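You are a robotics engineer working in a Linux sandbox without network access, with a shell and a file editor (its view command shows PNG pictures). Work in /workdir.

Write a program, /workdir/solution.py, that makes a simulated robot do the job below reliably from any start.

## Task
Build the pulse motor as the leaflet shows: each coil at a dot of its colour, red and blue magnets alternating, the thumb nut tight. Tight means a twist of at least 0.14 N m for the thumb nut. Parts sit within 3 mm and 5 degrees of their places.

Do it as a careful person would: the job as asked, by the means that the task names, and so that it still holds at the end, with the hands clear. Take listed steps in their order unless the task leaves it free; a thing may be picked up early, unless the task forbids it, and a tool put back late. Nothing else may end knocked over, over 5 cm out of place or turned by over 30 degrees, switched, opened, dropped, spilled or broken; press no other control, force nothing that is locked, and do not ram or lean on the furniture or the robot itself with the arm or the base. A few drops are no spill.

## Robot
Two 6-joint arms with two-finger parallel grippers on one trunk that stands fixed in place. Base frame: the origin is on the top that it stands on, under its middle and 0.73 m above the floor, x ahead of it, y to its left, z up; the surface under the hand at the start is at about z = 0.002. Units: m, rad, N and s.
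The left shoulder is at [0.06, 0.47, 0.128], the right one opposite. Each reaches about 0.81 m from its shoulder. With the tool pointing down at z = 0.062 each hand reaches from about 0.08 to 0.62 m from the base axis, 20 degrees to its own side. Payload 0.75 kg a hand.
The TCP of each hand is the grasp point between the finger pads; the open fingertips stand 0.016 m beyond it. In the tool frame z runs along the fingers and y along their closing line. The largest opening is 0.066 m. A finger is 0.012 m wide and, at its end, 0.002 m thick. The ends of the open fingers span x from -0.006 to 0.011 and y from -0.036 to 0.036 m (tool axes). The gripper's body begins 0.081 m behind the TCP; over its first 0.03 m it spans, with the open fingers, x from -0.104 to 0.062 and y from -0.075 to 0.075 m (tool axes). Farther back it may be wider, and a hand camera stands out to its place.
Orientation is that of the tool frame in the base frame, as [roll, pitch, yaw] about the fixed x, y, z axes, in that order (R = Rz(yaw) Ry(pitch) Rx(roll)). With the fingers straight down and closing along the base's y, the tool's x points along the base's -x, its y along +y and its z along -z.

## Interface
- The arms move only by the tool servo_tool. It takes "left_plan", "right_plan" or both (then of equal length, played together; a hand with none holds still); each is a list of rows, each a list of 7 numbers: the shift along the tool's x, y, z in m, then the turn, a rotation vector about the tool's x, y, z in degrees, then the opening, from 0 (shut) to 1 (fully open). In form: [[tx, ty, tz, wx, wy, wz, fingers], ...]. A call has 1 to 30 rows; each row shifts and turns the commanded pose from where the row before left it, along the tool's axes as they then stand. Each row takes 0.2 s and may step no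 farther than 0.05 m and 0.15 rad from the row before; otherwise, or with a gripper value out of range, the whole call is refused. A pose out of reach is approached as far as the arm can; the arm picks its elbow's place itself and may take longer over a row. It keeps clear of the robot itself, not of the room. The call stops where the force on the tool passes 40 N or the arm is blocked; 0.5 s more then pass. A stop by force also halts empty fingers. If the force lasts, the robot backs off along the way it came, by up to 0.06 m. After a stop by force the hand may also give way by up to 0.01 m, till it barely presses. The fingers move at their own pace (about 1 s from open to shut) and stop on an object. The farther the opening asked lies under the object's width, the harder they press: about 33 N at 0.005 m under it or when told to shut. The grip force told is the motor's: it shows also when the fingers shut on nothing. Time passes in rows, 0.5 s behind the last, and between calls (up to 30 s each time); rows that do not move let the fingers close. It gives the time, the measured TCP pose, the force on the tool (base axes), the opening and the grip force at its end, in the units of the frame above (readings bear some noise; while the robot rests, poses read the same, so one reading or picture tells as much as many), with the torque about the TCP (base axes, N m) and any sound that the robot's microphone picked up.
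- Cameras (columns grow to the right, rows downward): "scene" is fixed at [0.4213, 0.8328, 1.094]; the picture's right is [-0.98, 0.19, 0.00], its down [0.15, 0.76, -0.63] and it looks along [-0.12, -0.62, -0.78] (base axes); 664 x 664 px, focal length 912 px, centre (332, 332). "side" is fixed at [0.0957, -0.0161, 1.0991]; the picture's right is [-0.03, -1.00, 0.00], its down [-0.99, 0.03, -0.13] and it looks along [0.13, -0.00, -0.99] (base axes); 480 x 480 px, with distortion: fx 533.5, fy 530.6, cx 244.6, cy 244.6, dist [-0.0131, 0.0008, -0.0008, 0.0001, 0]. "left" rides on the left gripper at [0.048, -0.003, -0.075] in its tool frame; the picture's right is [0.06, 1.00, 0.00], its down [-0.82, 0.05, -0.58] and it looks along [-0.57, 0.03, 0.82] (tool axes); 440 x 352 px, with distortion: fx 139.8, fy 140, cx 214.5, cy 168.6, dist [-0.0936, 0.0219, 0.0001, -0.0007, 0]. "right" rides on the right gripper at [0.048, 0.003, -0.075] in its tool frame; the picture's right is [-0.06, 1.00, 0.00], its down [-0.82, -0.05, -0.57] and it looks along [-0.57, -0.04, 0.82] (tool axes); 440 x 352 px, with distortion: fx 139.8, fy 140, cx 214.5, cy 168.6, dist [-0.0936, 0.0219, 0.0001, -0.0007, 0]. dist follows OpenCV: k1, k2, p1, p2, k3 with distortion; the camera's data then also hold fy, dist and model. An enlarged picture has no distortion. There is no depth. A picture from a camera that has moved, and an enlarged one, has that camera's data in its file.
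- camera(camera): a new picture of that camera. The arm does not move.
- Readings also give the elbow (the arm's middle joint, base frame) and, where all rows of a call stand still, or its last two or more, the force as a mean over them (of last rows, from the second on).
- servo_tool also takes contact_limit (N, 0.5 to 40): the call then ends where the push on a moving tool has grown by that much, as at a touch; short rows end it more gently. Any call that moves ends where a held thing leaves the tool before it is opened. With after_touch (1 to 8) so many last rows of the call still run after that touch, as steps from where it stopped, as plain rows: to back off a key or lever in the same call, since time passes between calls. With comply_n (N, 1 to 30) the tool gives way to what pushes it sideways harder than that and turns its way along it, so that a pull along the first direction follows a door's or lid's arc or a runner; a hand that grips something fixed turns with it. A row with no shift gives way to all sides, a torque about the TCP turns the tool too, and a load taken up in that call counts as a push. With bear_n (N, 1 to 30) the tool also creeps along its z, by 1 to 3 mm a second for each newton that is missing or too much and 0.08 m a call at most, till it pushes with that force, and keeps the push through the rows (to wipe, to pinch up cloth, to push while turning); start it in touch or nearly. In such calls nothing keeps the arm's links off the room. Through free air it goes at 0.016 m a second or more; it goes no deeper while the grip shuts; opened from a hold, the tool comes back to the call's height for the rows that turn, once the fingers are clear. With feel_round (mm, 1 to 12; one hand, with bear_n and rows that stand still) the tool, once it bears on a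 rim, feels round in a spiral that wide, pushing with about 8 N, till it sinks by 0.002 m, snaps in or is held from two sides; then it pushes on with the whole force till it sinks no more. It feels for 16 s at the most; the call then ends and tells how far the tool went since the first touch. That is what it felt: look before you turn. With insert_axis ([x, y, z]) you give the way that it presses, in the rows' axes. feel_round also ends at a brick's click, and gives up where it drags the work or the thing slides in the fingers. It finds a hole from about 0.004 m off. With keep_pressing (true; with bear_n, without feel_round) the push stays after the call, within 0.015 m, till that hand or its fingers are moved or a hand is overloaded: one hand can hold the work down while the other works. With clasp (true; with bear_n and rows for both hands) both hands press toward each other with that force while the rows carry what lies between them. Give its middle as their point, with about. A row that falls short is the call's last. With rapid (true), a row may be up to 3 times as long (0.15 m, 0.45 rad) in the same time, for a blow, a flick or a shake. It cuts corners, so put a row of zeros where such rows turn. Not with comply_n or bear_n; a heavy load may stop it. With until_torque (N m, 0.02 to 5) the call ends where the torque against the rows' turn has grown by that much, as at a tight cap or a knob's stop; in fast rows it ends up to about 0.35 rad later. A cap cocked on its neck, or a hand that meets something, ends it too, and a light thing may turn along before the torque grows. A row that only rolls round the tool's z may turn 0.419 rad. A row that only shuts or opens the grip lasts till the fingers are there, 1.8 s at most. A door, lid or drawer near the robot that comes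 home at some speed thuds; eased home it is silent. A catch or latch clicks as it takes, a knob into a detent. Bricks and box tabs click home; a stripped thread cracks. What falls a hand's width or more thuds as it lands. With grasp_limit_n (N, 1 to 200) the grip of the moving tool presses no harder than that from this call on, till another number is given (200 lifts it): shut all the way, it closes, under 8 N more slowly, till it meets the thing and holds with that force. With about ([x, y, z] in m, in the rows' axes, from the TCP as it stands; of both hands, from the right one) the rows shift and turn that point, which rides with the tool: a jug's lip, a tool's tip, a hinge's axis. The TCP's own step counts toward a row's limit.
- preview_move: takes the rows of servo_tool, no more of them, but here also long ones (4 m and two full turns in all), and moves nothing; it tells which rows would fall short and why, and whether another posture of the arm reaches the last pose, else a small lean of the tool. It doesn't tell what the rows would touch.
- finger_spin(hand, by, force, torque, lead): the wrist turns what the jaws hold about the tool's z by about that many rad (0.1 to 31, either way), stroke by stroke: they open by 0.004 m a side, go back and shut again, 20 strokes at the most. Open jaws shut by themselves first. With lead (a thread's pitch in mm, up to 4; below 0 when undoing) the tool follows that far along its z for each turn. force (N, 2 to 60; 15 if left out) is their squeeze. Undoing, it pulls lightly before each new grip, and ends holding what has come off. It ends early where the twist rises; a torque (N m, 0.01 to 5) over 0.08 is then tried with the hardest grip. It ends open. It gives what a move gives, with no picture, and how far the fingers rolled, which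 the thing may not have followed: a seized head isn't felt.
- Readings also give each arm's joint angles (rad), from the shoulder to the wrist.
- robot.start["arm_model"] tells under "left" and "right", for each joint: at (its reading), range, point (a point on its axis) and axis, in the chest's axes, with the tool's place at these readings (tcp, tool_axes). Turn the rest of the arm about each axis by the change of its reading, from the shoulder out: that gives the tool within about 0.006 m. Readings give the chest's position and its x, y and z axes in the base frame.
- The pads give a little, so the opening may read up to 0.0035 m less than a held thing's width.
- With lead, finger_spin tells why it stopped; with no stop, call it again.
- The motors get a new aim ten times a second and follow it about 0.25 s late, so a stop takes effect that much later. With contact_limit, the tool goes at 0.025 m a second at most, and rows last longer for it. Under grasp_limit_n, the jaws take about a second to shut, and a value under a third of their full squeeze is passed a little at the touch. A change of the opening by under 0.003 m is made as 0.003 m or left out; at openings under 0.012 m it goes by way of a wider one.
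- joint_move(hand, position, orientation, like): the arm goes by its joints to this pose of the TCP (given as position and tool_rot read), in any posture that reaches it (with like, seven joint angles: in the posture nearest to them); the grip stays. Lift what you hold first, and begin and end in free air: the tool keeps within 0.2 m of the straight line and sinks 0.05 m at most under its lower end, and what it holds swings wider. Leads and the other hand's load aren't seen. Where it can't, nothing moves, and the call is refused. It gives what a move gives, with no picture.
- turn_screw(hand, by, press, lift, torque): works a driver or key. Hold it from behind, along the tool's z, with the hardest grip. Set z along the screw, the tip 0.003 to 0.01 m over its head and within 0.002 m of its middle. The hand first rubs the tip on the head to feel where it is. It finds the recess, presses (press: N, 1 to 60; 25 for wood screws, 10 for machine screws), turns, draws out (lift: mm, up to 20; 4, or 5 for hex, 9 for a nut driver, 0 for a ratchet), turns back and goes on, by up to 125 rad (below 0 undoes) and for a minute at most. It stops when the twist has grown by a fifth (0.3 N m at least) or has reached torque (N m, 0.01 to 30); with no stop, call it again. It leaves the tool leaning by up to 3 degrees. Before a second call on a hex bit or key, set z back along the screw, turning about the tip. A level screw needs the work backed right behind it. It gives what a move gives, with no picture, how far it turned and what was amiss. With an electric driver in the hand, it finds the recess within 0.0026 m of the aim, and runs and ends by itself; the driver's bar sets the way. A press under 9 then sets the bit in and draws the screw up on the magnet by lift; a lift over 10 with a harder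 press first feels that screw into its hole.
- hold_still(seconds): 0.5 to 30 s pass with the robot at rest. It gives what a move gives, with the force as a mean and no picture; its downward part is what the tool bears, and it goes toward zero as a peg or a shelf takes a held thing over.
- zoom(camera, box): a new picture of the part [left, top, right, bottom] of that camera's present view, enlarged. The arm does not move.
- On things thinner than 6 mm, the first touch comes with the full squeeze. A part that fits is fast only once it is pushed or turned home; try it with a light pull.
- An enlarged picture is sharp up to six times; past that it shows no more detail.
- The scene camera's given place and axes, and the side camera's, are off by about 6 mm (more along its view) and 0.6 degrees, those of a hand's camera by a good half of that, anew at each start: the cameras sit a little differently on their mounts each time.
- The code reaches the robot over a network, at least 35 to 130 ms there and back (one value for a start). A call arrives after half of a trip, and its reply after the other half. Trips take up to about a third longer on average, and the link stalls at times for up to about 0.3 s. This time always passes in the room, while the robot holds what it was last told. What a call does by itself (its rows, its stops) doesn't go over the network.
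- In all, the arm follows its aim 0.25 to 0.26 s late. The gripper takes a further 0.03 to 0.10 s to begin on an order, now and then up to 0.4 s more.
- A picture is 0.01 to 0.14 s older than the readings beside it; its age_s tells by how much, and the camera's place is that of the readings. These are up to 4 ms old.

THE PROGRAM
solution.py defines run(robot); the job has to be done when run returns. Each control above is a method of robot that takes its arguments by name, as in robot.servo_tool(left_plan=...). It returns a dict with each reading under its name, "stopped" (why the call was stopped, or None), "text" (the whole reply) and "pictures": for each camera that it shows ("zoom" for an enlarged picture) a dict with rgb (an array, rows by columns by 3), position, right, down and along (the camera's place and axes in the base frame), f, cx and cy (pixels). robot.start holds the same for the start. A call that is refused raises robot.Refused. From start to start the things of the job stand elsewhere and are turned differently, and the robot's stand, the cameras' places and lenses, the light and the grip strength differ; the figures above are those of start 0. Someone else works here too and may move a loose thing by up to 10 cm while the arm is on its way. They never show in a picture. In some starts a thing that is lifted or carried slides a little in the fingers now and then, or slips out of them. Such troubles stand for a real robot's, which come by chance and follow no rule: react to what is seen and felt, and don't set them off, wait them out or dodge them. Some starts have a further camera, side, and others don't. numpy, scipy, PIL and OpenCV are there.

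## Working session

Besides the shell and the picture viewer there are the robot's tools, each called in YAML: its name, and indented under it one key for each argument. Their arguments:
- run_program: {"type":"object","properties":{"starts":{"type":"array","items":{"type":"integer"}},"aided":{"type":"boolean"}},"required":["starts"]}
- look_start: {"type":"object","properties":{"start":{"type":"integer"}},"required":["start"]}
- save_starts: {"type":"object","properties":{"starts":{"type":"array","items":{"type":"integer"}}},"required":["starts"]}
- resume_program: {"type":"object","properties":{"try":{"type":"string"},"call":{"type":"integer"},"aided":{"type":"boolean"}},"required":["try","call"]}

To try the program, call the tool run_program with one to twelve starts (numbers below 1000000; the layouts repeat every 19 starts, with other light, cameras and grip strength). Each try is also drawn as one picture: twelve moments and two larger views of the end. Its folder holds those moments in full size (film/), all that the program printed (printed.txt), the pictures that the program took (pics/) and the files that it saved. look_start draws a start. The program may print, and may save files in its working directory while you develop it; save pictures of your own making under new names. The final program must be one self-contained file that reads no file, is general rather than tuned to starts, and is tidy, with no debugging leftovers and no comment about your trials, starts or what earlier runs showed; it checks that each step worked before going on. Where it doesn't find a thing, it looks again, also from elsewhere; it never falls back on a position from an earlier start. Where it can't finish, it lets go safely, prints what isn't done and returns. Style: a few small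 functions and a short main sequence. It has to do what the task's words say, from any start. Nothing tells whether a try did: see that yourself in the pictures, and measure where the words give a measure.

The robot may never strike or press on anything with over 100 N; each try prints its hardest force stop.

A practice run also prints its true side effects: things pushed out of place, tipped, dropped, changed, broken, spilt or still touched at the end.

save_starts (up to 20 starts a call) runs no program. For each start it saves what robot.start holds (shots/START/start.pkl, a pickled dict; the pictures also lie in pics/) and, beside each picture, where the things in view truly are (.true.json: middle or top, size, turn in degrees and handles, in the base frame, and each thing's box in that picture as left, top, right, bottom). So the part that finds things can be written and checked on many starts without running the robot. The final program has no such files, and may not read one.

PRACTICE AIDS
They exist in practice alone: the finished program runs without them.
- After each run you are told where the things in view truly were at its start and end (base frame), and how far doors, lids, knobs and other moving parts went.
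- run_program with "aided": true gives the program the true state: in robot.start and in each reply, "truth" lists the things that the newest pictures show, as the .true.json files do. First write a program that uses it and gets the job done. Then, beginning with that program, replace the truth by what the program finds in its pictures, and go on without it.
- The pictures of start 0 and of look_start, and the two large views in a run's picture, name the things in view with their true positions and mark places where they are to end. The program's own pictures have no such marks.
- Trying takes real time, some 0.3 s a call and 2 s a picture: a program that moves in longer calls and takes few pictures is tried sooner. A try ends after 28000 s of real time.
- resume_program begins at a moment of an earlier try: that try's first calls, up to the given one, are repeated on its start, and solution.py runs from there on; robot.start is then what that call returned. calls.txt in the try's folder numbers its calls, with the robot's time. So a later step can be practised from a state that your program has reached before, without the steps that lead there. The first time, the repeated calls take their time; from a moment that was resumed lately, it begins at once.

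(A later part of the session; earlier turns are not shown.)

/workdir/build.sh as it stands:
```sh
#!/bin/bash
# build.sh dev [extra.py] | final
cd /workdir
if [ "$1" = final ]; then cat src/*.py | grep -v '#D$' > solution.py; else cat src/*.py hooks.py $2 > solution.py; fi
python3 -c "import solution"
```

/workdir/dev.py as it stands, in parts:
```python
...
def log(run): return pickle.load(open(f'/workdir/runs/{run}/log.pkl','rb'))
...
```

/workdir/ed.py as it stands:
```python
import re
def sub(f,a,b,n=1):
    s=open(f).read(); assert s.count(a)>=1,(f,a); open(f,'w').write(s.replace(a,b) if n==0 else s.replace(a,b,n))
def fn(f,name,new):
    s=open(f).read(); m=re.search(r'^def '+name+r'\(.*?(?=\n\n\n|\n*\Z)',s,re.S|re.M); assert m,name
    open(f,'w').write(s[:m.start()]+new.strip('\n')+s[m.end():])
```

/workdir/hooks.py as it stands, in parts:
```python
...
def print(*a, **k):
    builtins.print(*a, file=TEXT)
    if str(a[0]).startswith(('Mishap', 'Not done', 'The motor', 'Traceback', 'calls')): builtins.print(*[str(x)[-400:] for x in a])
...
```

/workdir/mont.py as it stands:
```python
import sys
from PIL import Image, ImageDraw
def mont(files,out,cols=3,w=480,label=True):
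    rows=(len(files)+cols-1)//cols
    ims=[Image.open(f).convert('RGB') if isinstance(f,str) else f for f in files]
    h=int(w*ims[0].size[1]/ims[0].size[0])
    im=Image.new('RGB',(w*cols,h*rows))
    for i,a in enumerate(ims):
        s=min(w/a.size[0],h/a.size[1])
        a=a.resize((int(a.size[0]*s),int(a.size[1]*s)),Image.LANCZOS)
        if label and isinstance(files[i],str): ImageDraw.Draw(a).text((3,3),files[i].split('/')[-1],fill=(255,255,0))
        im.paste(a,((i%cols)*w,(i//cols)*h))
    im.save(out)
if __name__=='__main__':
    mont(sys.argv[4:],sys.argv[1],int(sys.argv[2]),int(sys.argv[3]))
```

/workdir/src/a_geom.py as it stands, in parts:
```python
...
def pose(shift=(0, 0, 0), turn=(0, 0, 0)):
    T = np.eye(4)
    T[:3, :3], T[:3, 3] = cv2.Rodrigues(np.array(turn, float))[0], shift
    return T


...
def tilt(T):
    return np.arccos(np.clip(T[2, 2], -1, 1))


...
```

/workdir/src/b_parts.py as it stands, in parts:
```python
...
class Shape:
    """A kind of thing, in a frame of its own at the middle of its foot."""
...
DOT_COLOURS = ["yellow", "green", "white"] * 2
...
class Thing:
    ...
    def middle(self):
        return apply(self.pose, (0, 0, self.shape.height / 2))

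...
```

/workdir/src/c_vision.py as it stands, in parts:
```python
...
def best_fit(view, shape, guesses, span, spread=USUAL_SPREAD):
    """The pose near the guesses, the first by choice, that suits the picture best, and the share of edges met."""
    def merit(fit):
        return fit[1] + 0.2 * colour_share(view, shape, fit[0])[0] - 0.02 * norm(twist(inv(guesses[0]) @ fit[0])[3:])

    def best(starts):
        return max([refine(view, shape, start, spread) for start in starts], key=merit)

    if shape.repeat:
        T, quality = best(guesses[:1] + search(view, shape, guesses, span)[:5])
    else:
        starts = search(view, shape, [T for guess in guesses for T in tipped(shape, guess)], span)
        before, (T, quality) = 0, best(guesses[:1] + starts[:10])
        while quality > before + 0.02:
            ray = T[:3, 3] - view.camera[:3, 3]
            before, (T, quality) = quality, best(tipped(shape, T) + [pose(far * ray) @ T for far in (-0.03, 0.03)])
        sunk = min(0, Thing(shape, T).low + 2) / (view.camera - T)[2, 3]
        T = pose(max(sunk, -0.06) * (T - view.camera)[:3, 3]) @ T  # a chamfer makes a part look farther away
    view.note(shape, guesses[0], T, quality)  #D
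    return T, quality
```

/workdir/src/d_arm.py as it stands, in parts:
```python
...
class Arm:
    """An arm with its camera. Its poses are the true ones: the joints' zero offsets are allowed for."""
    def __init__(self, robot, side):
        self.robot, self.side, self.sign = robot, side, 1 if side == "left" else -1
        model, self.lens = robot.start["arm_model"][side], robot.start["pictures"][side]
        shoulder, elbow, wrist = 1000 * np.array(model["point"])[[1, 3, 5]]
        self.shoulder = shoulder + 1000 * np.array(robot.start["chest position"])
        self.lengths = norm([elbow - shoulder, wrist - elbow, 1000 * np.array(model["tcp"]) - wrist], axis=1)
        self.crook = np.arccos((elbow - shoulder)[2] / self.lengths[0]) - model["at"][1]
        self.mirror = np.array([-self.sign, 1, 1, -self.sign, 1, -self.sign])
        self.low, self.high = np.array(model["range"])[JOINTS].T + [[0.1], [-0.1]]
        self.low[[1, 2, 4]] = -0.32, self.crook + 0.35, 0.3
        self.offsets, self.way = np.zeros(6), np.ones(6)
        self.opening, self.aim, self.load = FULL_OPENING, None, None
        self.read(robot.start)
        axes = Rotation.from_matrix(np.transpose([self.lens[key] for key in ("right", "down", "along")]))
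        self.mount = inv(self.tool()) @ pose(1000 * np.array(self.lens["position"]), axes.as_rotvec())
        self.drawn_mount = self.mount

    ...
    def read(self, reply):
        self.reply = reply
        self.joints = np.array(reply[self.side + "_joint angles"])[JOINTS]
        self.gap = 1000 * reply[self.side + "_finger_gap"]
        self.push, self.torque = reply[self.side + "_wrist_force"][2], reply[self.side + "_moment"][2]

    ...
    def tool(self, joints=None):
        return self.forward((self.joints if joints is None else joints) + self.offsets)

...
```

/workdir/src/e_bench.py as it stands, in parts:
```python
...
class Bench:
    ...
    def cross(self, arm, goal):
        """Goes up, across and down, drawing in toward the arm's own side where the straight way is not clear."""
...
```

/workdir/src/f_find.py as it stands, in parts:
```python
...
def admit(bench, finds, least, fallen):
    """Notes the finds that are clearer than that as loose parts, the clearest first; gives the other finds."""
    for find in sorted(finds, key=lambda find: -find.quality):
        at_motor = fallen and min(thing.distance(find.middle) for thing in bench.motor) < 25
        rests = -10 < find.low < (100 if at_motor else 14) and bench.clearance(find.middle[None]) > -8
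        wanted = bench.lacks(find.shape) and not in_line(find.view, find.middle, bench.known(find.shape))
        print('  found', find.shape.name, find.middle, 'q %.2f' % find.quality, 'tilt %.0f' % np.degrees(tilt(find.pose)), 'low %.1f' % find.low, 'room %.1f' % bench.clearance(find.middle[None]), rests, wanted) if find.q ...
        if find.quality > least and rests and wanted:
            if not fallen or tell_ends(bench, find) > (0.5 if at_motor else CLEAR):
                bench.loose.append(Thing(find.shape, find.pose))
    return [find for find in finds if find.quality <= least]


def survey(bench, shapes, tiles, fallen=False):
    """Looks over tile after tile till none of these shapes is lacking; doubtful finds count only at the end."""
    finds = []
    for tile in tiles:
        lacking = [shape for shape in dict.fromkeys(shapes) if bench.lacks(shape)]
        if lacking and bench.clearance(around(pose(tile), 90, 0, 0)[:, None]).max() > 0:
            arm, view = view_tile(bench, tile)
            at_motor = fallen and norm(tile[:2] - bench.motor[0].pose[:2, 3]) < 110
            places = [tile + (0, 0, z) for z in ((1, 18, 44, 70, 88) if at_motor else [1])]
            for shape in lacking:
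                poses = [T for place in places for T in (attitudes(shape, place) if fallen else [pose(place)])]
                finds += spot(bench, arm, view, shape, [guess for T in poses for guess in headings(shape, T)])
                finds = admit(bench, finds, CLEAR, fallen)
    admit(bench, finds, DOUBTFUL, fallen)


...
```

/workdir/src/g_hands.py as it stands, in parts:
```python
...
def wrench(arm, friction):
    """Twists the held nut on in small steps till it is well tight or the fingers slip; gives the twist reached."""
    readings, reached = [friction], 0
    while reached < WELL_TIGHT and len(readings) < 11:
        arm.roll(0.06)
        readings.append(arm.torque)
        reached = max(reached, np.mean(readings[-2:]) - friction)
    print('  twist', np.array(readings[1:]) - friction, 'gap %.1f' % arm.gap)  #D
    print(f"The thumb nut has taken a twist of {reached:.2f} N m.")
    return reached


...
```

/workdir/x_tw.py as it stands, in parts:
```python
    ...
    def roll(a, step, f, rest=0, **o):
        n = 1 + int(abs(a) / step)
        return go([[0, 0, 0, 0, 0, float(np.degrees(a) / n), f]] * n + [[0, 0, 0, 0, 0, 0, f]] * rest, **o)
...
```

```bash
cd /workdir && cat > t_arm.py <<'EOF'
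from dev import *
import types
for f in sorted(glob.glob('shots/*/start.pkl'), key=lambda s: int(s.split('/')[1])):
    s = pickle.load(open(f, 'rb')); r = types.SimpleNamespace(start=s); out = []
    for side in ('left', 'right'):
        a = Arm(r, side)
        out.append('crook %.3f at %.2f err %.1f mount %s q %s' % (a.crook, s['arm_model'][side]['at'][1], norm(a.tool()[:3, 3] - 1000 * np.array(s[side + '_position'])), a.mount[:3, 3].round(), a.joints.round(1)))
    print(f.split('/')[1], *out, sep=' | ')
EOF
python3 t_arm.py | cut -c1-210 | tail -32
```

```text
26 | crook 0.196 at 0.29 err 0.6 mount [ 47.  -2. -73.] q [0.9 0.3 1.  0.  1.8 0.9] | crook 0.196 at 0.26 err 0.5 mount [ 49.   3. -75.] q [0.9 0.3 1.1 0.  1.8 0.9]
27 | crook 0.196 at 0.41 err 0.2 mount [ 47.  -3. -74.] q [0.9 0.4 1.  0.  1.8 0.9] | crook 0.196 at 0.09 err 0.5 mount [ 49.   3. -75.] q [0.9 0.1 1.4 0.  1.6 0.9]
28 | crook 0.196 at 0.13 err 0.1 mount [ 48.  -4. -74.] q [ 0.9  0.1  1.4 -0.   1.7  0.9] | crook 0.196 at 0.50 err 0.2 mount [ 48.   3. -75.] q [0.9 0.5 0.8 0.  1.8 0.9]
29 | crook 0.196 at 0.34 err 0.5 mount [ 47.  -3. -74.] q [0.9 0.3 1.1 0.  1.7 0.9] | crook 0.196 at 0.15 err 0.5 mount [ 48.   3. -75.] q [0.9 0.1 1.3 0.  1.7 0.9]
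30 | crook 0.196 at 0.58 err 0.6 mount [ 49.  -2. -74.] q [1.1 0.6 0.7 0.  1.9 1.1] | crook 0.196 at -0.18 err 0.5 mount [ 48.   3. -75.] q [ 0.5 -0.2  1.7  0.   1.6  0.5]
31 | crook 0.196 at 0.21 err 0.4 mount [ 49.  -2. -74.] q [0.9 0.2 1.3 0.  1.7 0.9] | crook 0.196 at 0.36 err 0.5 mount [ 48.   3. -75.] q [0.9 0.4 1.  0.  1.8 0.9]
32 | crook 0.196 at 0.32 err 0.7 mount [ 48.  -4. -74.] q [0.9 0.3 1.1 0.  1.7 0.9] | crook 0.196 at 0.09 err 0.6 mount [ 48.   3. -74.] q [0.9 0.1 1.4 0.  1.7 0.9]
33 | crook 0.196 at 0.37 err 0.8 mount [ 49.  -3. -73.] q [0.9 0.4 1.  0.  1.8 0.9] | crook 0.196 at 0.33 err 0.3 mount [ 48.   3. -76.] q [0.9 0.3 1.1 0.  1.7 0.9]
34 | crook 0.196 at 0.71 err 0.7 mount [ 46.  -3. -73.] q [1.  0.7 0.5 0.  2.  1. ] | crook 0.196 at -0.08 err 0.0 mount [ 48.   3. -75.] q [ 0.7 -0.1  1.5  0.   1.8  0.7]
35 | crook 0.196 at 0.29 err 0.6 mount [ 46.  -4. -73.] q [0.9 0.3 1.2 0.  1.7 0.9] | crook 0.196 at 0.24 err 0.8 mount [ 48.   3. -75.] q [0.9 0.2 1.2 0.  1.7 0.9]
36 | crook 0.196 at 0.27 err 0.7 mount [ 48.  -2. -74.] q [0.9 0.3 1.2 0.  1.7 0.9] | crook 0.196 at 0.16 err 0.4 mount [ 48.   2. -75.] q [0.9 0.2 1.2 0.  1.8 0.9]
37 | crook 0.196 at -0.03 err 0.3 mount [ 48.  -4. -74.] q [ 0.7 -0.   1.4  0.   1.8  0.7] | crook 0.196 at 0.47 err 0.1 mount [ 48.   3. -75.] q [0.9 0.5 0.9 0.  1.8 0.9]
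53 | crook 0.469 at -0.33 err 83.2 mount [132.  -3. -72.] q [ 0.  -0.3  1.6 -0.   1.9 -0. ] | crook 0.196 at -0.17 err 0.1 mount [ 48.   3. -75.] q [ 0.6 -0.2  1.4  0.   1.9  0.6]
2001 | crook 0.196 at 0.35 err 0.3 mount [ 48.  -2. -74.] q [0.9 0.4 1.1 0.  1.8 0.9] | crook 0.196 at 0.16 err 0.6 mount [ 48.   3. -75.] q [0.9 0.2 1.3 0.  1.7 0.9]
2002 | crook 0.196 at 0.33 err 0.9 mount [ 47.  -4. -73.] q [0.9 0.3 1.  0.  1.8 0.9] | crook 0.196 at 0.28 err 0.2 mount [ 49.   3. -75.] q [0.9 0.3 1.2 0.  1.7 0.9]
2003 | crook 0.196 at 0.65 err 0.8 mount [ 48.  -3. -74.] q [1.  0.6 0.6 0.  2.  1. ] | crook 0.196 at 0.08 err 0.5 mount [ 48.   3. -75.] q [0.9 0.1 1.4 0.  1.6 0.9]
2004 | crook 0.196 at 0.06 err 0.7 mount [ 47.  -2. -74.] q [0.5 0.1 1.5 0.  1.6 0.5] | crook 0.196 at 0.41 err 0.6 mount [ 48.   3. -75.] q [0.9 0.4 0.9 0.  1.9 0.9]
2005 | crook 0.196 at 0.61 err 0.4 mount [ 48.  -2. -73.] q [1.  0.6 0.6 0.  1.9 1. ] | crook 0.196 at 0.15 err 0.3 mount [ 48.   2. -75.] q [0.9 0.2 1.3 0.  1.7 0.9]
2006 | crook 0.196 at 0.57 err 0.1 mount [ 47.  -3. -74.] q [1.1 0.6 0.7 0.  1.9 1.1] | crook 0.269 at -0.23 err 22.0 mount [ 67.  -8. -75.] q [ 0.5 -0.2  1.6  0.   1.8  0.5]
2007 | crook 0.196 at 0.08 err 0.4 mount [ 49.  -3. -74.] q [0.9 0.1 1.4 0.  1.6 0.9] | crook 0.196 at 0.26 err 0.6 mount [ 48.   2. -75.] q [0.9 0.3 1.2 0.  1.7 0.9]
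2008 | crook 0.196 at 0.34 err 0.2 mount [ 47.  -2. -73.] q [0.9 0.3 1.1 0.  1.8 0.9] | crook 0.196 at 0.17 err 0.5 mount [ 49.   3. -75.] q [0.9 0.2 1.3 0.  1.7 0.9]
2009 | crook 0.196 at 0.28 err 0.9 mount [ 46.  -3. -73.] q [0.9 0.3 1.2 0.  1.7 0.9] | crook 0.196 at 0.28 err 0.7 mount [ 48.   3. -75.] q [1.1 0.3 1.  0.  1.9 1. ]
2010 | crook 0.196 at 0.63 err 0.5 mount [ 49.  -2. -73.] q [1.1 0.6 0.6 0.  1.9 1.1] | crook 0.196 at 0.02 err 0.4 mount [ 47.   3. -73.] q [0.9 0.  1.3 0.  1.9 0.9]
2011 | crook 0.196 at 0.26 err 0.2 mount [ 49.  -3. -74.] q [1.  0.3 1.  0.  1.9 1. ] | crook 0.196 at 0.36 err 0.5 mount [ 48.   3. -75.] q [0.9 0.4 1.  0.  1.8 0.9]
2012 | crook 0.196 at 0.47 err 0.1 mount [ 47.  -3. -74.] q [0.9 0.5 0.9 0.  1.8 0.9] | crook 0.196 at 0.16 err 0.5 mount [ 48.   3. -75.] q [0.9 0.2 1.3 0.  1.7 0.9]
2013 | crook 0.196 at -0.04 err 0.3 mount [ 49.  -3. -73.] q [ 0.9 -0.   1.3  0.   1.9  0.8] | crook 0.196 at 0.56 err 0.5 mount [ 47.   2. -75.] q [1.1 0.6 0.6 0.  2.  1.1]
2014 | crook 0.196 at 0.49 err 0.3 mount [ 47.  -3. -74.] q [0.9 0.5 0.8 0.  1.8 0.9] | crook 0.196 at 0.21 err 0.7 mount [ 48.   2. -75.] q [0.9 0.2 1.3 0.  1.7 0.9]
2015 | crook 0.196 at 0.25 err 0.5 mount [ 48.  -2. -74.] q [0.9 0.2 1.2 0.  1.7 0.9] | crook 0.196 at 0.26 err 0.6 mount [ 48.   2. -75.] q [0.9 0.3 1.2 0.  1.7 0.9]
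2016 | crook 0.196 at 0.23 err 0.6 mount [ 48.  -2. -74.] q [0.9 0.2 1.2 0.  1.7 0.9] | crook 0.196 at 0.11 err 0.3 mount [ 48.   3. -75.] q [0.7 0.1 1.4 0.  1.7 0.7]
2017 | crook 0.196 at 0.45 err 0.6 mount [ 47.  -3. -73.] q [0.9 0.5 0.9 0.  1.8 0.9] | crook 0.196 at 0.18 err 0.6 mount [ 48.   3. -75.] q [0.9 0.2 1.3 0.  1.7 0.9]
2018 | crook 0.196 at 0.53 err 0.6 mount [ 48.  -4. -74.] q [0.9 0.5 0.8 0.  1.9 0.9] | crook 0.196 at 0.09 err 0.4 mount [ 48.   3. -75.] q [0.9 0.1 1.4 0.  1.7 0.9]
2019 | crook 0.196 at 0.43 err 0.4 mount [ 49.  -3. -73.] q [0.9 0.4 0.8 0.  1.9 0.9] | crook 0.196 at 0.20 err 0.3 mount [ 48.   2. -76.] q [0.9 0.2 1.3 0.  1.7 0.9]
```

```bash
cd /workdir && python3 - <<'EOF'
from ed import *
sub('src/d_arm.py', '''self.crook = np.arccos((elbow - shoulder)[2] / self.lengths[0]) - model["at"][1]''', '''self.crook = model["at"][3] - np.arccos((elbow - shoulder) @ (wrist - elbow) / self.lengths[:2].prod())''')
EOF
cat > t_arm.py <<'EOF'
from dev import *
import types
R = {'left': [], 'right': []}
for f in sorted(glob.glob('shots/*/start.pkl'), key=lambda s: int(s.split('/')[1])):
    s = pickle.load(open(f, 'rb')); r = types.SimpleNamespace(start=s)
    for side in R:
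        a = Arm(r, side)
        R[side].append(np.r_[100 * a.crook, norm(a.tool()[:3, 3] - 1000 * np.array(s[side + '_position'])), a.tool()[:3, 3], a.joints, a.shoulder, a.gap, a.lens['f']])
for side in R: print(np.min(R[side], 0), np.max(R[side], 0), sep='\n')
EOF
python3 t_arm.py
cat > t_false.py <<'EOF'
from dev import *
import json, re, collections
KEY = {'spacer': 'brass spacer', 'rotor': 'magnet rotor', 'collar': 'thrust collar', 'thumb nut': 'thumb nut', 'red magnet': 'red magnet plug', 'blue magnet': 'blue magnet plug', **{c + ' coil': c + ' stator coil' for c in DOT_COLOURS}}
def truth(n):
    T = {}
    for k in (n % 19, n % 19 + 19):
        for f in glob.glob(f'shots/{k}/pics/*.true.json'):
            d = json.load(open(f)); d = d if isinstance(d, list) else d.get('things', d)
            for t in d:
                if 'centre' in t: T[(t['name'], tuple(np.round(t['centre'], 2)))] = (t['name'], 1000 * np.array(t['centre']))
    return list(T.values())
if __name__ == '__main__':
  good = collections.defaultdict(list)
  for d in sorted(sum([glob.glob(f'runs/{r}_*') for r in sys.argv[1:]], [])):
    n = int(d.split('start')[1]); T = truth(n); text = open(d + '/log.txt').read().split('STATE s0')[0]
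    pics = [(int(m[1]), float(m[3])) for m in re.finditer(r'\[pic (\d+) (.*?) q .* c (.*)\]', text) if m[2] in KEY]
    L = pickle.load(open(d + '/log.pkl', 'rb'))
    for i, c in pics:
        sh, g, P, q = L[i]['fits'][0]; t = Thing(Shape(**sh), P); eye = L[i]['camera'][:3, 3]
        name, at_ = min(T, key=lambda x: norm(np.cross(x[1] - eye, (t.middle - eye) / norm(t.middle - eye))))
        dist = norm((at_ - t.middle)[:2])
        if name == KEY[sh['name']] and dist < 25: good[sh['name']].append((q, c, t.low, np.degrees(tilt(P))))
        elif q > 0.55 and c > 0.3: print(d[5:], i, sh['name'], 'q %.2f c %.2f low %.1f tilt %.0f' % (q, c, t.low, np.degrees(tilt(P))), t.middle.round(), 'near', name, round(dist))
  for k, v in good.items(): print(k, len(v), 'min', np.min(v, 0), 'p10', np.percentile(v, 10, axis=0), 'max', np.max(v, 0))
EOF
python3 t_false.py 021 022 027
```

```text
[ 19.55   0.09 268.31   9.37 236.59   0.    -0.33   0.37  -0.     1.64  -0.    59.8  469.8  127.8   65.9  139.8 ]
[ 19.63   1.02 379.45 469.66 324.29   1.11   0.75   1.59   0.     2.04   1.1   60.3  470.2  128.2   66.1  139.8 ]
[  19.55    0.02  270.3  -350.81  237.27    0.33   -0.23    0.62    0.      1.62    0.33   59.8  -470.2   127.8    65.9   139.8 ]
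[  19.63    0.79  408.27  -43.46  334.93    1.09    0.56    1.73    0.      1.99    1.08   60.3  -469.8   128.2    66.1   139.8 ]
021_start22 26 blue magnet q 0.59 c 0.46 low -9.6 tilt 9 [624. -75.   3.] near leaflet 15
021_start26 46 spacer q 0.59 c 1.00 low 29.0 tilt 15 [448.  58.  44.] near thrust collar 6
021_start27 22 red magnet q 0.57 c 0.31 low 7.0 tilt 10 [587. -26.  20.] near blue magnet plug 135
021_start27 24 blue magnet q 0.57 c 0.45 low -15.7 tilt 9 [633.  -3.  -3.] near leaflet 11
021_start30 26 collar q 0.61 c 0.36 low -2.3 tilt 11 [594. -49.   4.] near leaflet 18
021_start30 27 thumb nut q 0.61 c 0.45 low -4.5 tilt 11 [597. -46.   7.] near leaflet 22
021_start32 21 red magnet q 0.59 c 0.43 low 8.1 tilt 11 [589.  -2.  21.] near white stator coil 108
021_start32 39 spacer q 0.81 c 1.00 low 30.5 tilt 3 [ 65. 102.  44.] near thrust collar 7
021_start33 46 spacer q 0.56 c 1.00 low 17.2 tilt 16 [109. 158.  32.] near thrust collar 5
021_start35 23 red magnet q 0.57 c 0.43 low 14.3 tilt 12 [590. -19.  28.] near stator base 221
022_start30 27 thumb nut q 0.67 c 0.40 low -2.0 tilt 8 [592. -47.   8.] near leaflet 18
022_start40 28 blue magnet q 0.60 c 0.46 low -2.0 tilt 5 [628. -61.  10.] near red magnet plug 163
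022_start40 30 collar q 0.60 c 0.43 low -2.0 tilt 7 [645. -39.   4.] near red magnet plug 181
022_start41 24 blue magnet q 0.61 c 0.44 low -2.0 tilt 11 [621. -71.  11.] near leaflet 12
022_start41 28 thumb nut q 0.63 c 0.43 low -2.0 tilt 18 [641. -48.  10.] near leaflet 21
022_start42 30 collar q 0.60 c 0.42 low -0.3 tilt 10 [570. -48.   6.] near stator base 229
022_start44 26 red magnet q 0.57 c 0.48 low 9.3 tilt 6 [549. -51.  22.] near blue magnet plug 129
022_start44 30 collar q 0.61 c 0.39 low 5.8 tilt 8 [578. -17.  12.] near red magnet plug 144
022_start44 39 white coil q 0.58 c 0.59 low -9.2 tilt 4 [ 101. -172.    3.] near magnet rotor 9
027_start35 22 red magnet q 0.62 c 0.43 low 9.2 tilt 17 [594. -17.  23.] near stator base 225
027_start35 23 blue magnet q 0.58 c 0.43 low -2.0 tilt 11 [617.   0.  11.] near stator base 249
027_start37 20 red magnet q 0.56 c 0.36 low 5.7 tilt 8 [569. -11.  18.] near thrust collar 100
027_start43 23 red magnet q 0.57 c 0.36 low 4.0 tilt 12 [574.  -6.  17.] near leaflet 45
027_start48 22 red magnet q 0.57 c 0.36 low 6.6 tilt 9 [573.  -8.  19.] near brass spacer 109
027_start49 47 white coil q 0.61 c 1.00 low -20.1 tilt 15 [ 292. -417.   -5.] near magnet rotor 15
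027_start51 24 red magnet q 0.56 c 0.32 low 8.6 tilt 12 [578.  -3.  22.] near white stator coil 97
027_start51 38 white coil q 0.76 c 0.73 low -8.1 tilt 5 [ 410. -238.    4.] near magnet rotor 4
027_start51 45 spacer q 0.81 c 1.00 low 30.3 tilt 3 [ 67. 101.  43.] near thrust collar 8
027_start52 35 white coil q 0.57 c 0.69 low -11.2 tilt 3 [ 366. -267.    1.] near magnet rotor 4
red magnet 59 min [ 0.4   0.82 -2.14  0.  ] p10 [ 0.83  0.9  -1.25  0.11] max [ 1.    1.    4.47 13.83]
blue magnet 59 min [ 0.21  0.21 -2.23  0.03] p10 [ 0.79  0.71 -1.21  0.13] max [ 0.99  1.    3.44 18.32]
rotor 28 min [ 0.95  1.   -1.55  0.05] p10 [ 0.97  1.   -0.57  0.09] max [1.   1.   2.08 0.95]
yellow coil 58 min [ 0.79  0.58 -4.39  0.02] p10 [ 0.83  0.78 -2.    0.09] max [1.   1.   4.66 9.71]
white coil 57 min [ 0.79  0.57 -3.02  0.01] p10 [ 0.84  0.63 -0.7   0.08] max [1.   1.   3.17 8.17]
collar 29 min [ 0.95  0.75 -3.43  0.07] p10 [ 0.98  0.87 -2.02  0.14] max [1.   1.   3.18 4.81]
spacer 30 min [  0.24   0.43 -19.74   0.02] p10 [ 0.86  0.6  -3.04  0.07] max [ 1.    1.    2.77 12.97]
thumb nut 29 min [ 0.76  0.54 -0.12  0.11] p10 [0.79 0.8  1.31 0.32] max [ 0.97  1.    6.22 10.28]
green coil 58 min [ 0.8   0.58 -3.31  0.02] p10 [ 0.84  0.68 -1.14  0.14] max [1.   1.   4.4  8.53]
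```

```bash
cd /workdir && python3 - <<'EOF'
from ed import *
sub('src/g_hands.py', "len(readings) < 11:\n        arm.roll(0.06)", "len(readings) < 18:\n        arm.roll(0.03)")
sub('src/c_vision.py', "T = pose(max(sunk, -0.06) * (T - view.camera)[:3, 3]) @ T  # a chamfer makes a part look farther away", "T = pose(max(sunk, -0.55 / shape.radius) * (T - view.camera)[:3, 3]) @ T  # chamfers make it look farther")
sub('src/f_find.py', "rests = -10 < find.low", "rests = -7 < find.low")
sub('src/f_find.py', "            for shape in lacking:\n", "            for shape in sorted(lacking, key=lambda shape: -shape.radius):\n")
EOF
grep -il "crack\|strip" runs/02[5-7]*/log.txt; grep -h "   <" runs/027_*/log.txt | sed 's/<[0-9]* /</; s/row [0-9]*//; s/[0-9.]\+/N/g' | sort | uniq -c | sort -rn | cut -c1-200; grep -B4 -A8 "not where it was" runs/027_start{55,49,43}/log.txt | cut -d/ -f2- | cut -c1-140; grep "host\|  nut" runs/027_start52/log.txt | cut -c1-100
```

```text
      5    <servo_tool stopped in  (right hand): the torque grew by the amount asked; the commanded pose is now the measured one>
      3    <servo_tool stopped in  (left hand): the torque grew by the amount asked; the commanded pose is now the measured one>
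      1    <servo_tool stopped in  (right hand): the held thing left the tool; the commanded pose is now the measured one>
      1    <servo_tool stopped in  (left hand): the held thing left the tool; the commanded pose is now the measured one>
      1    <servo_tool heard: thud | stopped in  (right hand): the held thing left the tool; the commanded pose is now the measured one>
027_start55/log.txt-   [pic 160 thumb nut q 0.90 c 0.93]
027_start55/log.txt-  placed [-0.83  1.54 -0.27  6.88 -4.06 -0.44] tilt 8.7
027_start55/log.txt-thumb nut cost 1.3 right lean 0 None call 453
027_start55/log.txt-   [pic 161 thumb nut q 0.03 c 0.00]
027_start55/log.txt:Mishap: the thumb nut is not where it was.
027_start55/log.txt-   at call 456
027_start55/log.txt-STATE t457 457 733.9
027_start55/log.txt-   [pic 162 rotor q 0.80 c 0.90]
027_start55/log.txt-  host [ 0.74 -0.19  0.07  0.5  -0.34 -0.03] [346.36 -46.72  43.8 ]
027_start55/log.txt-   [pic 164 thumb nut q 0.90 c 0.62]
027_start55/log.txt-  found thumb nut [178.74 -89.78   9.38] q 0.90 tilt 0 low 0.6 room 94.2 True True
027_start55/log.txt-   [pic 165 thumb nut q 0.49 c 0.00]
027_start55/log.txt-   [pic 165 thumb nut q 0.77 c 0.80]
--
027_start49/log.txt-  sits [-2.12 -0.02 -0.3 ]
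027_start49/log.txt-STATE s2 168 352.9
027_start49/log.txt-green coil cost 1.1 right lean 0 None call 168
027_start49/log.txt-   [pic 85 green coil q 0.00 c 0.00]
027_start49/log.txt:Mishap: the green coil is not where it was.
027_start49/log.txt-   at call 170
027_start49/log.txt-STATE t171 171 359.3
027_start49/log.txt-   [pic 86 base q 0.78 c 1.00]
027_start49/log.txt-  host [-0.92 -0.86 -0.86 -0.26 -0.03  0.09] [ 334.37 -117.44    2.29]
027_start49/log.txt-   [pic 88 green coil q 0.98 c 0.75]
027_start49/log.txt-  found green coil [116.48  87.75   9.81] q 0.98 tilt 0 low -1.2 room 90.8 True True
027_start49/log.txt-   [pic 89 green coil q 1.00 c 0.31]
027_start49/log.txt-   [pic 89 green coil q 1.00 c 0.89]
--
027_start43/log.txt-  sits [-0.33  0.38  0.42]
027_start43/log.txt-STATE s5 214 381.6
027_start43/log.txt-green coil cost 1.1 left lean 0 None call 214
027_start43/log.txt-   [pic 88 green coil q 0.00 c 0.00]
027_start43/log.txt:Mishap: the green coil is not where it was.
027_start43/log.txt-   at call 216
027_start43/log.txt-STATE t217 217 386.1
027_start43/log.txt-   [pic 89 base q 0.78 c 0.96]
027_start43/log.txt-  host [-0.06  1.09 -0.1  -0.01 -0.11  0.1 ] [352.52   8.19   2.13]
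027_start43/log.txt-   [pic 91 green coil q 0.79 c 0.96]
027_start43/log.txt-  found green coil [300.63 153.    12.13] q 0.79 tilt 0 low 1.1 room 47.5 True True
027_start43/log.txt-   [pic 92 green coil q 1.00 c 0.67]
027_start43/log.txt-   [pic 92 green coil q 1.00 c 1.00]
  host [-0.38  1.32 -0.07  0.36  0.14 -0.03] [309.4  -39.13   2.84]
  host [-0.12 -1.27 -0.3  -0.31 -0.27 -0.  ] [308.14 -39.01   2.52]
  host [-0.01 -0.07 -0.03 -0.04  0.04  0.09] [308.07 -39.     2.49]
  host [ 1.18  0.58  0.    0.1  -0.04 -0.05] [308.65 -40.18   2.5 ]
  host [ 0.07 -0.36  0.66  0.03  0.03 -0.15] [308.29 -40.25   3.16]
  host [-0.3  -0.32 -0.38 -0.18  0.26  0.08] [307.98 -39.95   2.78]
  host [-0.76  1.34  0.26  0.29  0.18 -0.04] [309.31 -39.19   3.05]
  host [ 0.06 -0.61 -1.02 -0.14 -0.15 -0.01] [308.72 -39.24   2.02]
  host [-0.69 -0.46 -1.03 -0.75 -0.43 -4.86] [307.72 -40.59  43.69]
  host [ 0.54  1.19  0.84  0.64  2.03 -1.38] [307.49 -39.3   44.51]
  host [ 0.5  -0.74 -0.2   0.1  -1.98 -0.72] [308.31 -39.65  44.3 ]
  host [ 0.    0.25  0.45 -0.28 -0.1   1.27] [308.17 -39.44  44.75]
  host [-0.22  0.43 -0.99 -0.3   0.19  1.94] [307.76 -39.2   43.75]
  host [ 0.64  0.02  1.05  1.02 -1.   -0.01] [308.27 -38.82  44.8 ]
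  nut [0.09 1.1  7.36] tilt 0.9 friction 0.1 gap 25.8 31.2 in tool [-1.54 -0.48 21.48] call 438
  nut [0.52 4.01 6.36] tilt 1.0 friction 0.04 gap 25.8 30.6 in tool [-0.45  0.3  22.07] call 449
  nut [0.31 7.51 4.83] tilt 1.0 friction 0.07 gap 25.8 30.9 in tool [-0.57 -0.08 20.4 ] call 459
  nut [0.47 6.56 4.07] tilt 0.9 friction 0.09 gap 26.1 31.3 in tool [ 0.42  0.51 19.7 ] call 467
  nut [0.39 7.11 2.57] tilt 0.7 friction 0.04 gap 26.1 30.8 in tool [-1.58  0.25 22.18] call 479
  nut [ 0.34 12.81  0.87] tilt 0.7 friction 0.03 gap 26.1 31.1 in tool [ 0.53 -0.54 19.85] call 497
  nut [ 0.21 13.26  1.13] tilt 0.9 friction 0.06 gap 24.3 31.2 in tool [ 0.17 -0.61  9.59] call 512
```

```bash
cd /workdir; grep -n "len(readings) < 18\|0.55 / shape.radius\|rests = -7\|-shape.radius" src/*.py | cut -c1-120; sed -n '/STATE s13/,/STATE s14/p' runs/027_start55/log.txt | grep -v "grip off\|sink" | head -60 | cut -c1-130
```

```text
src/c_vision.py:172:        T = pose(max(sunk, -0.55 / shape.radius) * (T - view.camera)[:3, 3]) @ T  # chamfers make it
src/f_find.py:91:        rests = -7 < find.low < (100 if at_motor else 14) and bench.clearance(find.middle[None]) > -8
src/f_find.py:109:            for shape in sorted(lacking, key=lambda shape: -shape.radius):
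src/g_hands.py:277:    while reached < WELL_TIGHT and len(readings) < 18:
STATE s13 435 698.2
thumb nut cost 2.0 left lean 0 [  0.   0.   1. 210. -30.   1.] call 435
   [pic 157 thumb nut q 0.92 c 1.00]
  seen [-2.59  2.1   0.15 -9.99 -0.46 -0.46] [353.38 330.27   2.4 ]
  at [-0.83 -0.94 -0.73]
   [pic 158 thumb nut q 0.93 c 1.00]
  load [ 0.   -0.29  1.08 -0.35 -0.88  0.06] 26.0
   [pic 159 thumb nut q 0.93 c 0.92]
  load [-0.04  0.01  0.23 -0.05  0.3   0.01] 26.0
   [pic 160 thumb nut q 0.90 c 0.93]
  placed [-0.83  1.54 -0.27  6.88 -4.06 -0.44] tilt 8.7
thumb nut cost 1.3 right lean 0 None call 453
   [pic 161 thumb nut q 0.03 c 0.00]
Mishap: the thumb nut is not where it was.
   at call 456
STATE t457 457 733.9
   [pic 162 rotor q 0.80 c 0.90]
  host [ 0.74 -0.19  0.07  0.5  -0.34 -0.03] [346.36 -46.72  43.8 ]
   [pic 164 thumb nut q 0.90 c 0.62]
  found thumb nut [178.74 -89.78   9.38] q 0.90 tilt 0 low 0.6 room 94.2 True True
   [pic 165 thumb nut q 0.49 c 0.00]
   [pic 165 thumb nut q 0.77 c 0.80]
  ends foot 0.49 top 0.77 colour 32.0 of 32.0
  ends [178.55 -90.3    9.65] [0. 0. 1.]
thumb nut cost 1.2 right lean 0 None call 467
   [pic 166 thumb nut q 0.85 c 0.62]
  seen [-0.15  0.33 -0.71  1.1   0.41  0.  ] [178.4  -89.97   0.19]
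  at [-0.35 -0.17 -0.6 ]
   [pic 167 thumb nut q 0.84 c 0.54]
  load [ 0.24 -0.    1.49  0.06 -0.68  0.02] 26.0
   [pic 168 rotor q 0.81 c 0.91]
  host [-0.2   0.03  0.31  0.01 -0.    0.14] [346.33 -46.92  44.12]
   [pic 169 rotor q 0.77 c 1.00]
  again [ 0.27  0.13 -0.24 -0.38 -0.36  0.26] [-0.39  0.03 -0.24]
   [pic 170 thumb nut q 0.89 c 1.00]
  load [-0.23  0.    1.52  0.09  0.4  -0.02] 26.0
   [pic 171 thumb nut q 0.85 c 1.00]
  placed [-0.64 -0.92  0.61  0.77  1.37 -0.  ] tilt 1.3
  sits [-0.21  0.99  7.89]
   [pic 172 thumb nut q 0.90 c 0.92]
  seen [ 0.82 -1.03 -0.78 -0.59 -0.4   0.  ] [345.2  -45.67  89.22]
  at [0.84 0.55 0.51]
   [pic 173 thumb nut q 0.85 c 0.86]
  nut [0.48 0.45 6.78] tilt 0.7 friction 0.08 gap 26.0 32.8 in tool [-1.64 -0.12 21.94] call 505
   [pic 174 thumb nut q 0.81 c 1.00]
  nut [1.32 1.03 6.18] tilt 0.4 friction 0.09 gap 26.0 32.6 in tool [ 0.29 -1.31 20.8 ] call 513
   [pic 175 thumb nut q 0.91 c 1.00]
  nut [1.34 0.58 4.31] tilt 0.5 friction 0.09 gap 26.1 32.5 in tool [-0.35 -0.66 21.74] call 524
   [pic 176 thumb nut q 0.83 c 1.00]
  nut [1.26 0.6  3.72] tilt 0.5 friction 0.08 gap 26.0 33.3 in tool [ 0.2   0.03 18.15] call 538
   [pic 177 thumb nut q 0.89 c 1.00]
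  nut [1.31 0.75 2.59] tilt 0.4 friction 0.03 gap 26.0 33.2 in tool [ 1.37 -0.43 18.43] call 555
   [pic 178 thumb nut q 0.88 c 1.00]
  nut [1.04 0.65 0.87] tilt 0.3 friction 0.05 gap 25.8 33.0 in tool [ 0.93  0.44 21.18] call 573
   <575 servo_tool stopped in row 6 (right hand): the torque grew by the amount asked; the commanded pose is now the measured one>
   [pic 179 thumb nut q 0.89 c 1.00]
  nut [1.34 0.79 0.76] tilt 0.2 friction 0.04 gap 24.4 33.0 in tool [-0.13 -0.66  8.82] call 585
  twist [0.24 0.2  0.45] gap 24.4
The thumb nut has taken a twist of 0.33 N m.
   [pic 180 thumb nut q 0.82 c 1.00]
```

```bash
cd /workdir && grep -B22 -A12 "does not slide on" runs/027_start48/log.txt | cut -c1-120; grep -B18 "does not slide on" runs/022_start39/log.txt | cut -c1-120
```

```text
   sink [-0.23 -0.22  3.51] [-5.2, -5.6, -0.5]
   [pic 123 blue magnet q 0.73 c 1.00]
  placed [0.02 0.08 0.71 2.18 0.03 0.08] tilt 2.0
  sits [ 0.36  1.39 -0.22]
STATE s11 358 602.1
blue magnet cost 2.8 right lean 23 None call 358
   [pic 124 blue magnet q 0.85 c 0.98]
  seen [-1.94  0.33  0.78  0.29  5.07  0.13] [  98.34 -279.39    0.57]
  at [-0.3  -0.57 -1.08]
   [pic 125 blue magnet q 0.91 c 1.00]
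  load [ 0.24  0.25  1.09 -0.17  0.09 -0.07] 18.7
   [pic 126 rotor q 0.89 c 1.00]
  host [ 0.05 -1.3   0.64  0.1   0.06  0.36] [359.76   5.03  44.27]
   [pic 127 rotor q 0.91 c 1.00]
  again [-0.24  0.12 -0.95 -0.03  0.08  0.01] [ 0.18 -0.2  -0.92]
   [pic 128 blue magnet q 0.95 c 1.00]
  load [-0.04  0.   -0.29  1.65  2.3   0.85] 18.7
   sink [0.3  0.89 8.18] [-5.6, -10.7, -0.2]
   sink [1.97 1.25 7.28] [3.3, 10.0, 8.6]
   sink [2.26 0.88 6.78] [3.7, 8.1, 9.1]
   sink [1.5  0.84 7.39] [5.0, 11.3, 9.7]
   sink [0.88 0.26 6.78] [5.8, 9.2, 10.4]
Mishap: the blue magnet does not slide on.
   at call 376
STATE t377 377 629.5
   [pic 129 rotor q 0.92 c 1.00]
  host [ 0.    1.22 -0.37 -0.15 -0.17  0.61] [359.33   3.89  43.9 ]
   [pic 130 rotor q 0.92 c 1.00]
  again [ 0.43 -0.29 -0.03 -0.44 -0.4  -0.11] [-0.2   0.36  0.34]
   [pic 131 blue magnet q 0.88 c 1.00]
  load [ 0.18 -0.03 -0.09 -0.99 -0.99 -0.42] 18.5
   sink [-0.42  0.15 11.6 ] [1.3, 0.0, 0.9]
   sink [-0.5  -0.46  7.67] [-3.8, -10.0, -0.8]
   sink [1.17 0.84 7.8 ] [0.4, -0.7, 1.2]
   sink [-0.17 -0.16  4.29] [0.7, 1.4, 1.9]
  seen [-1.46 -1.25 -1.32 -1.95  1.19  0.07] [304.67 250.31   2.93]
  at [ 0.02 -0.38  0.59]
   [pic 67 green coil q 0.93 c 1.00]
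  load [-0.25  0.12 -0.25 -0.25 -1.08 -0.16] 33.1
   [pic 68 base q 0.76 c 1.00]
  host [ 0.03  0.1   0.1   0.06 -0.44  0.01] [368.39 -66.71   2.93]
   [pic 69 base q 0.79 c 0.99]
  again [ 0.2  -0.28  0.2   0.33  0.24 -0.03] [-0.27  0.39  0.34]
   [pic 70 green coil q 0.93 c 1.00]
  load [ 0.04  0.26 -0.35 -3.86 -1.86 -1.73] 33.1
   sink [ 1.1  -1.3  25.01] [2.1, -3.6, 2.2]
   sink [-0.12  1.23 21.27] [0.2, 0.4, 0.8]
   sink [-0.32  0.82 19.66] [-5.3, 10.1, -0.7]
   sink [-0.2  -0.04 19.79] [-6.6, 13.4, 3.5]
   sink [-0.52 -0.25 19.9 ] [-5.5, 11.0, 3.4]
   sink [-0.56 -0.76 19.86] [-8.8, 14.9, 6.7]
   sink [-0.3  -1.17 20.61] [-5.1, 9.2, 9.6]
   sink [-0.16 -0.79 19.07] [-5.1, 8.2, 10.4]
Mishap: the green coil does not slide on.
```

```bash
cd /workdir && ./build.sh dev && rm -rf keep/src028 && cp -r src keep/src028 && df -h . | tail -1
```

```text
/dev/vda        252G  9.2G   73G  12% /
```

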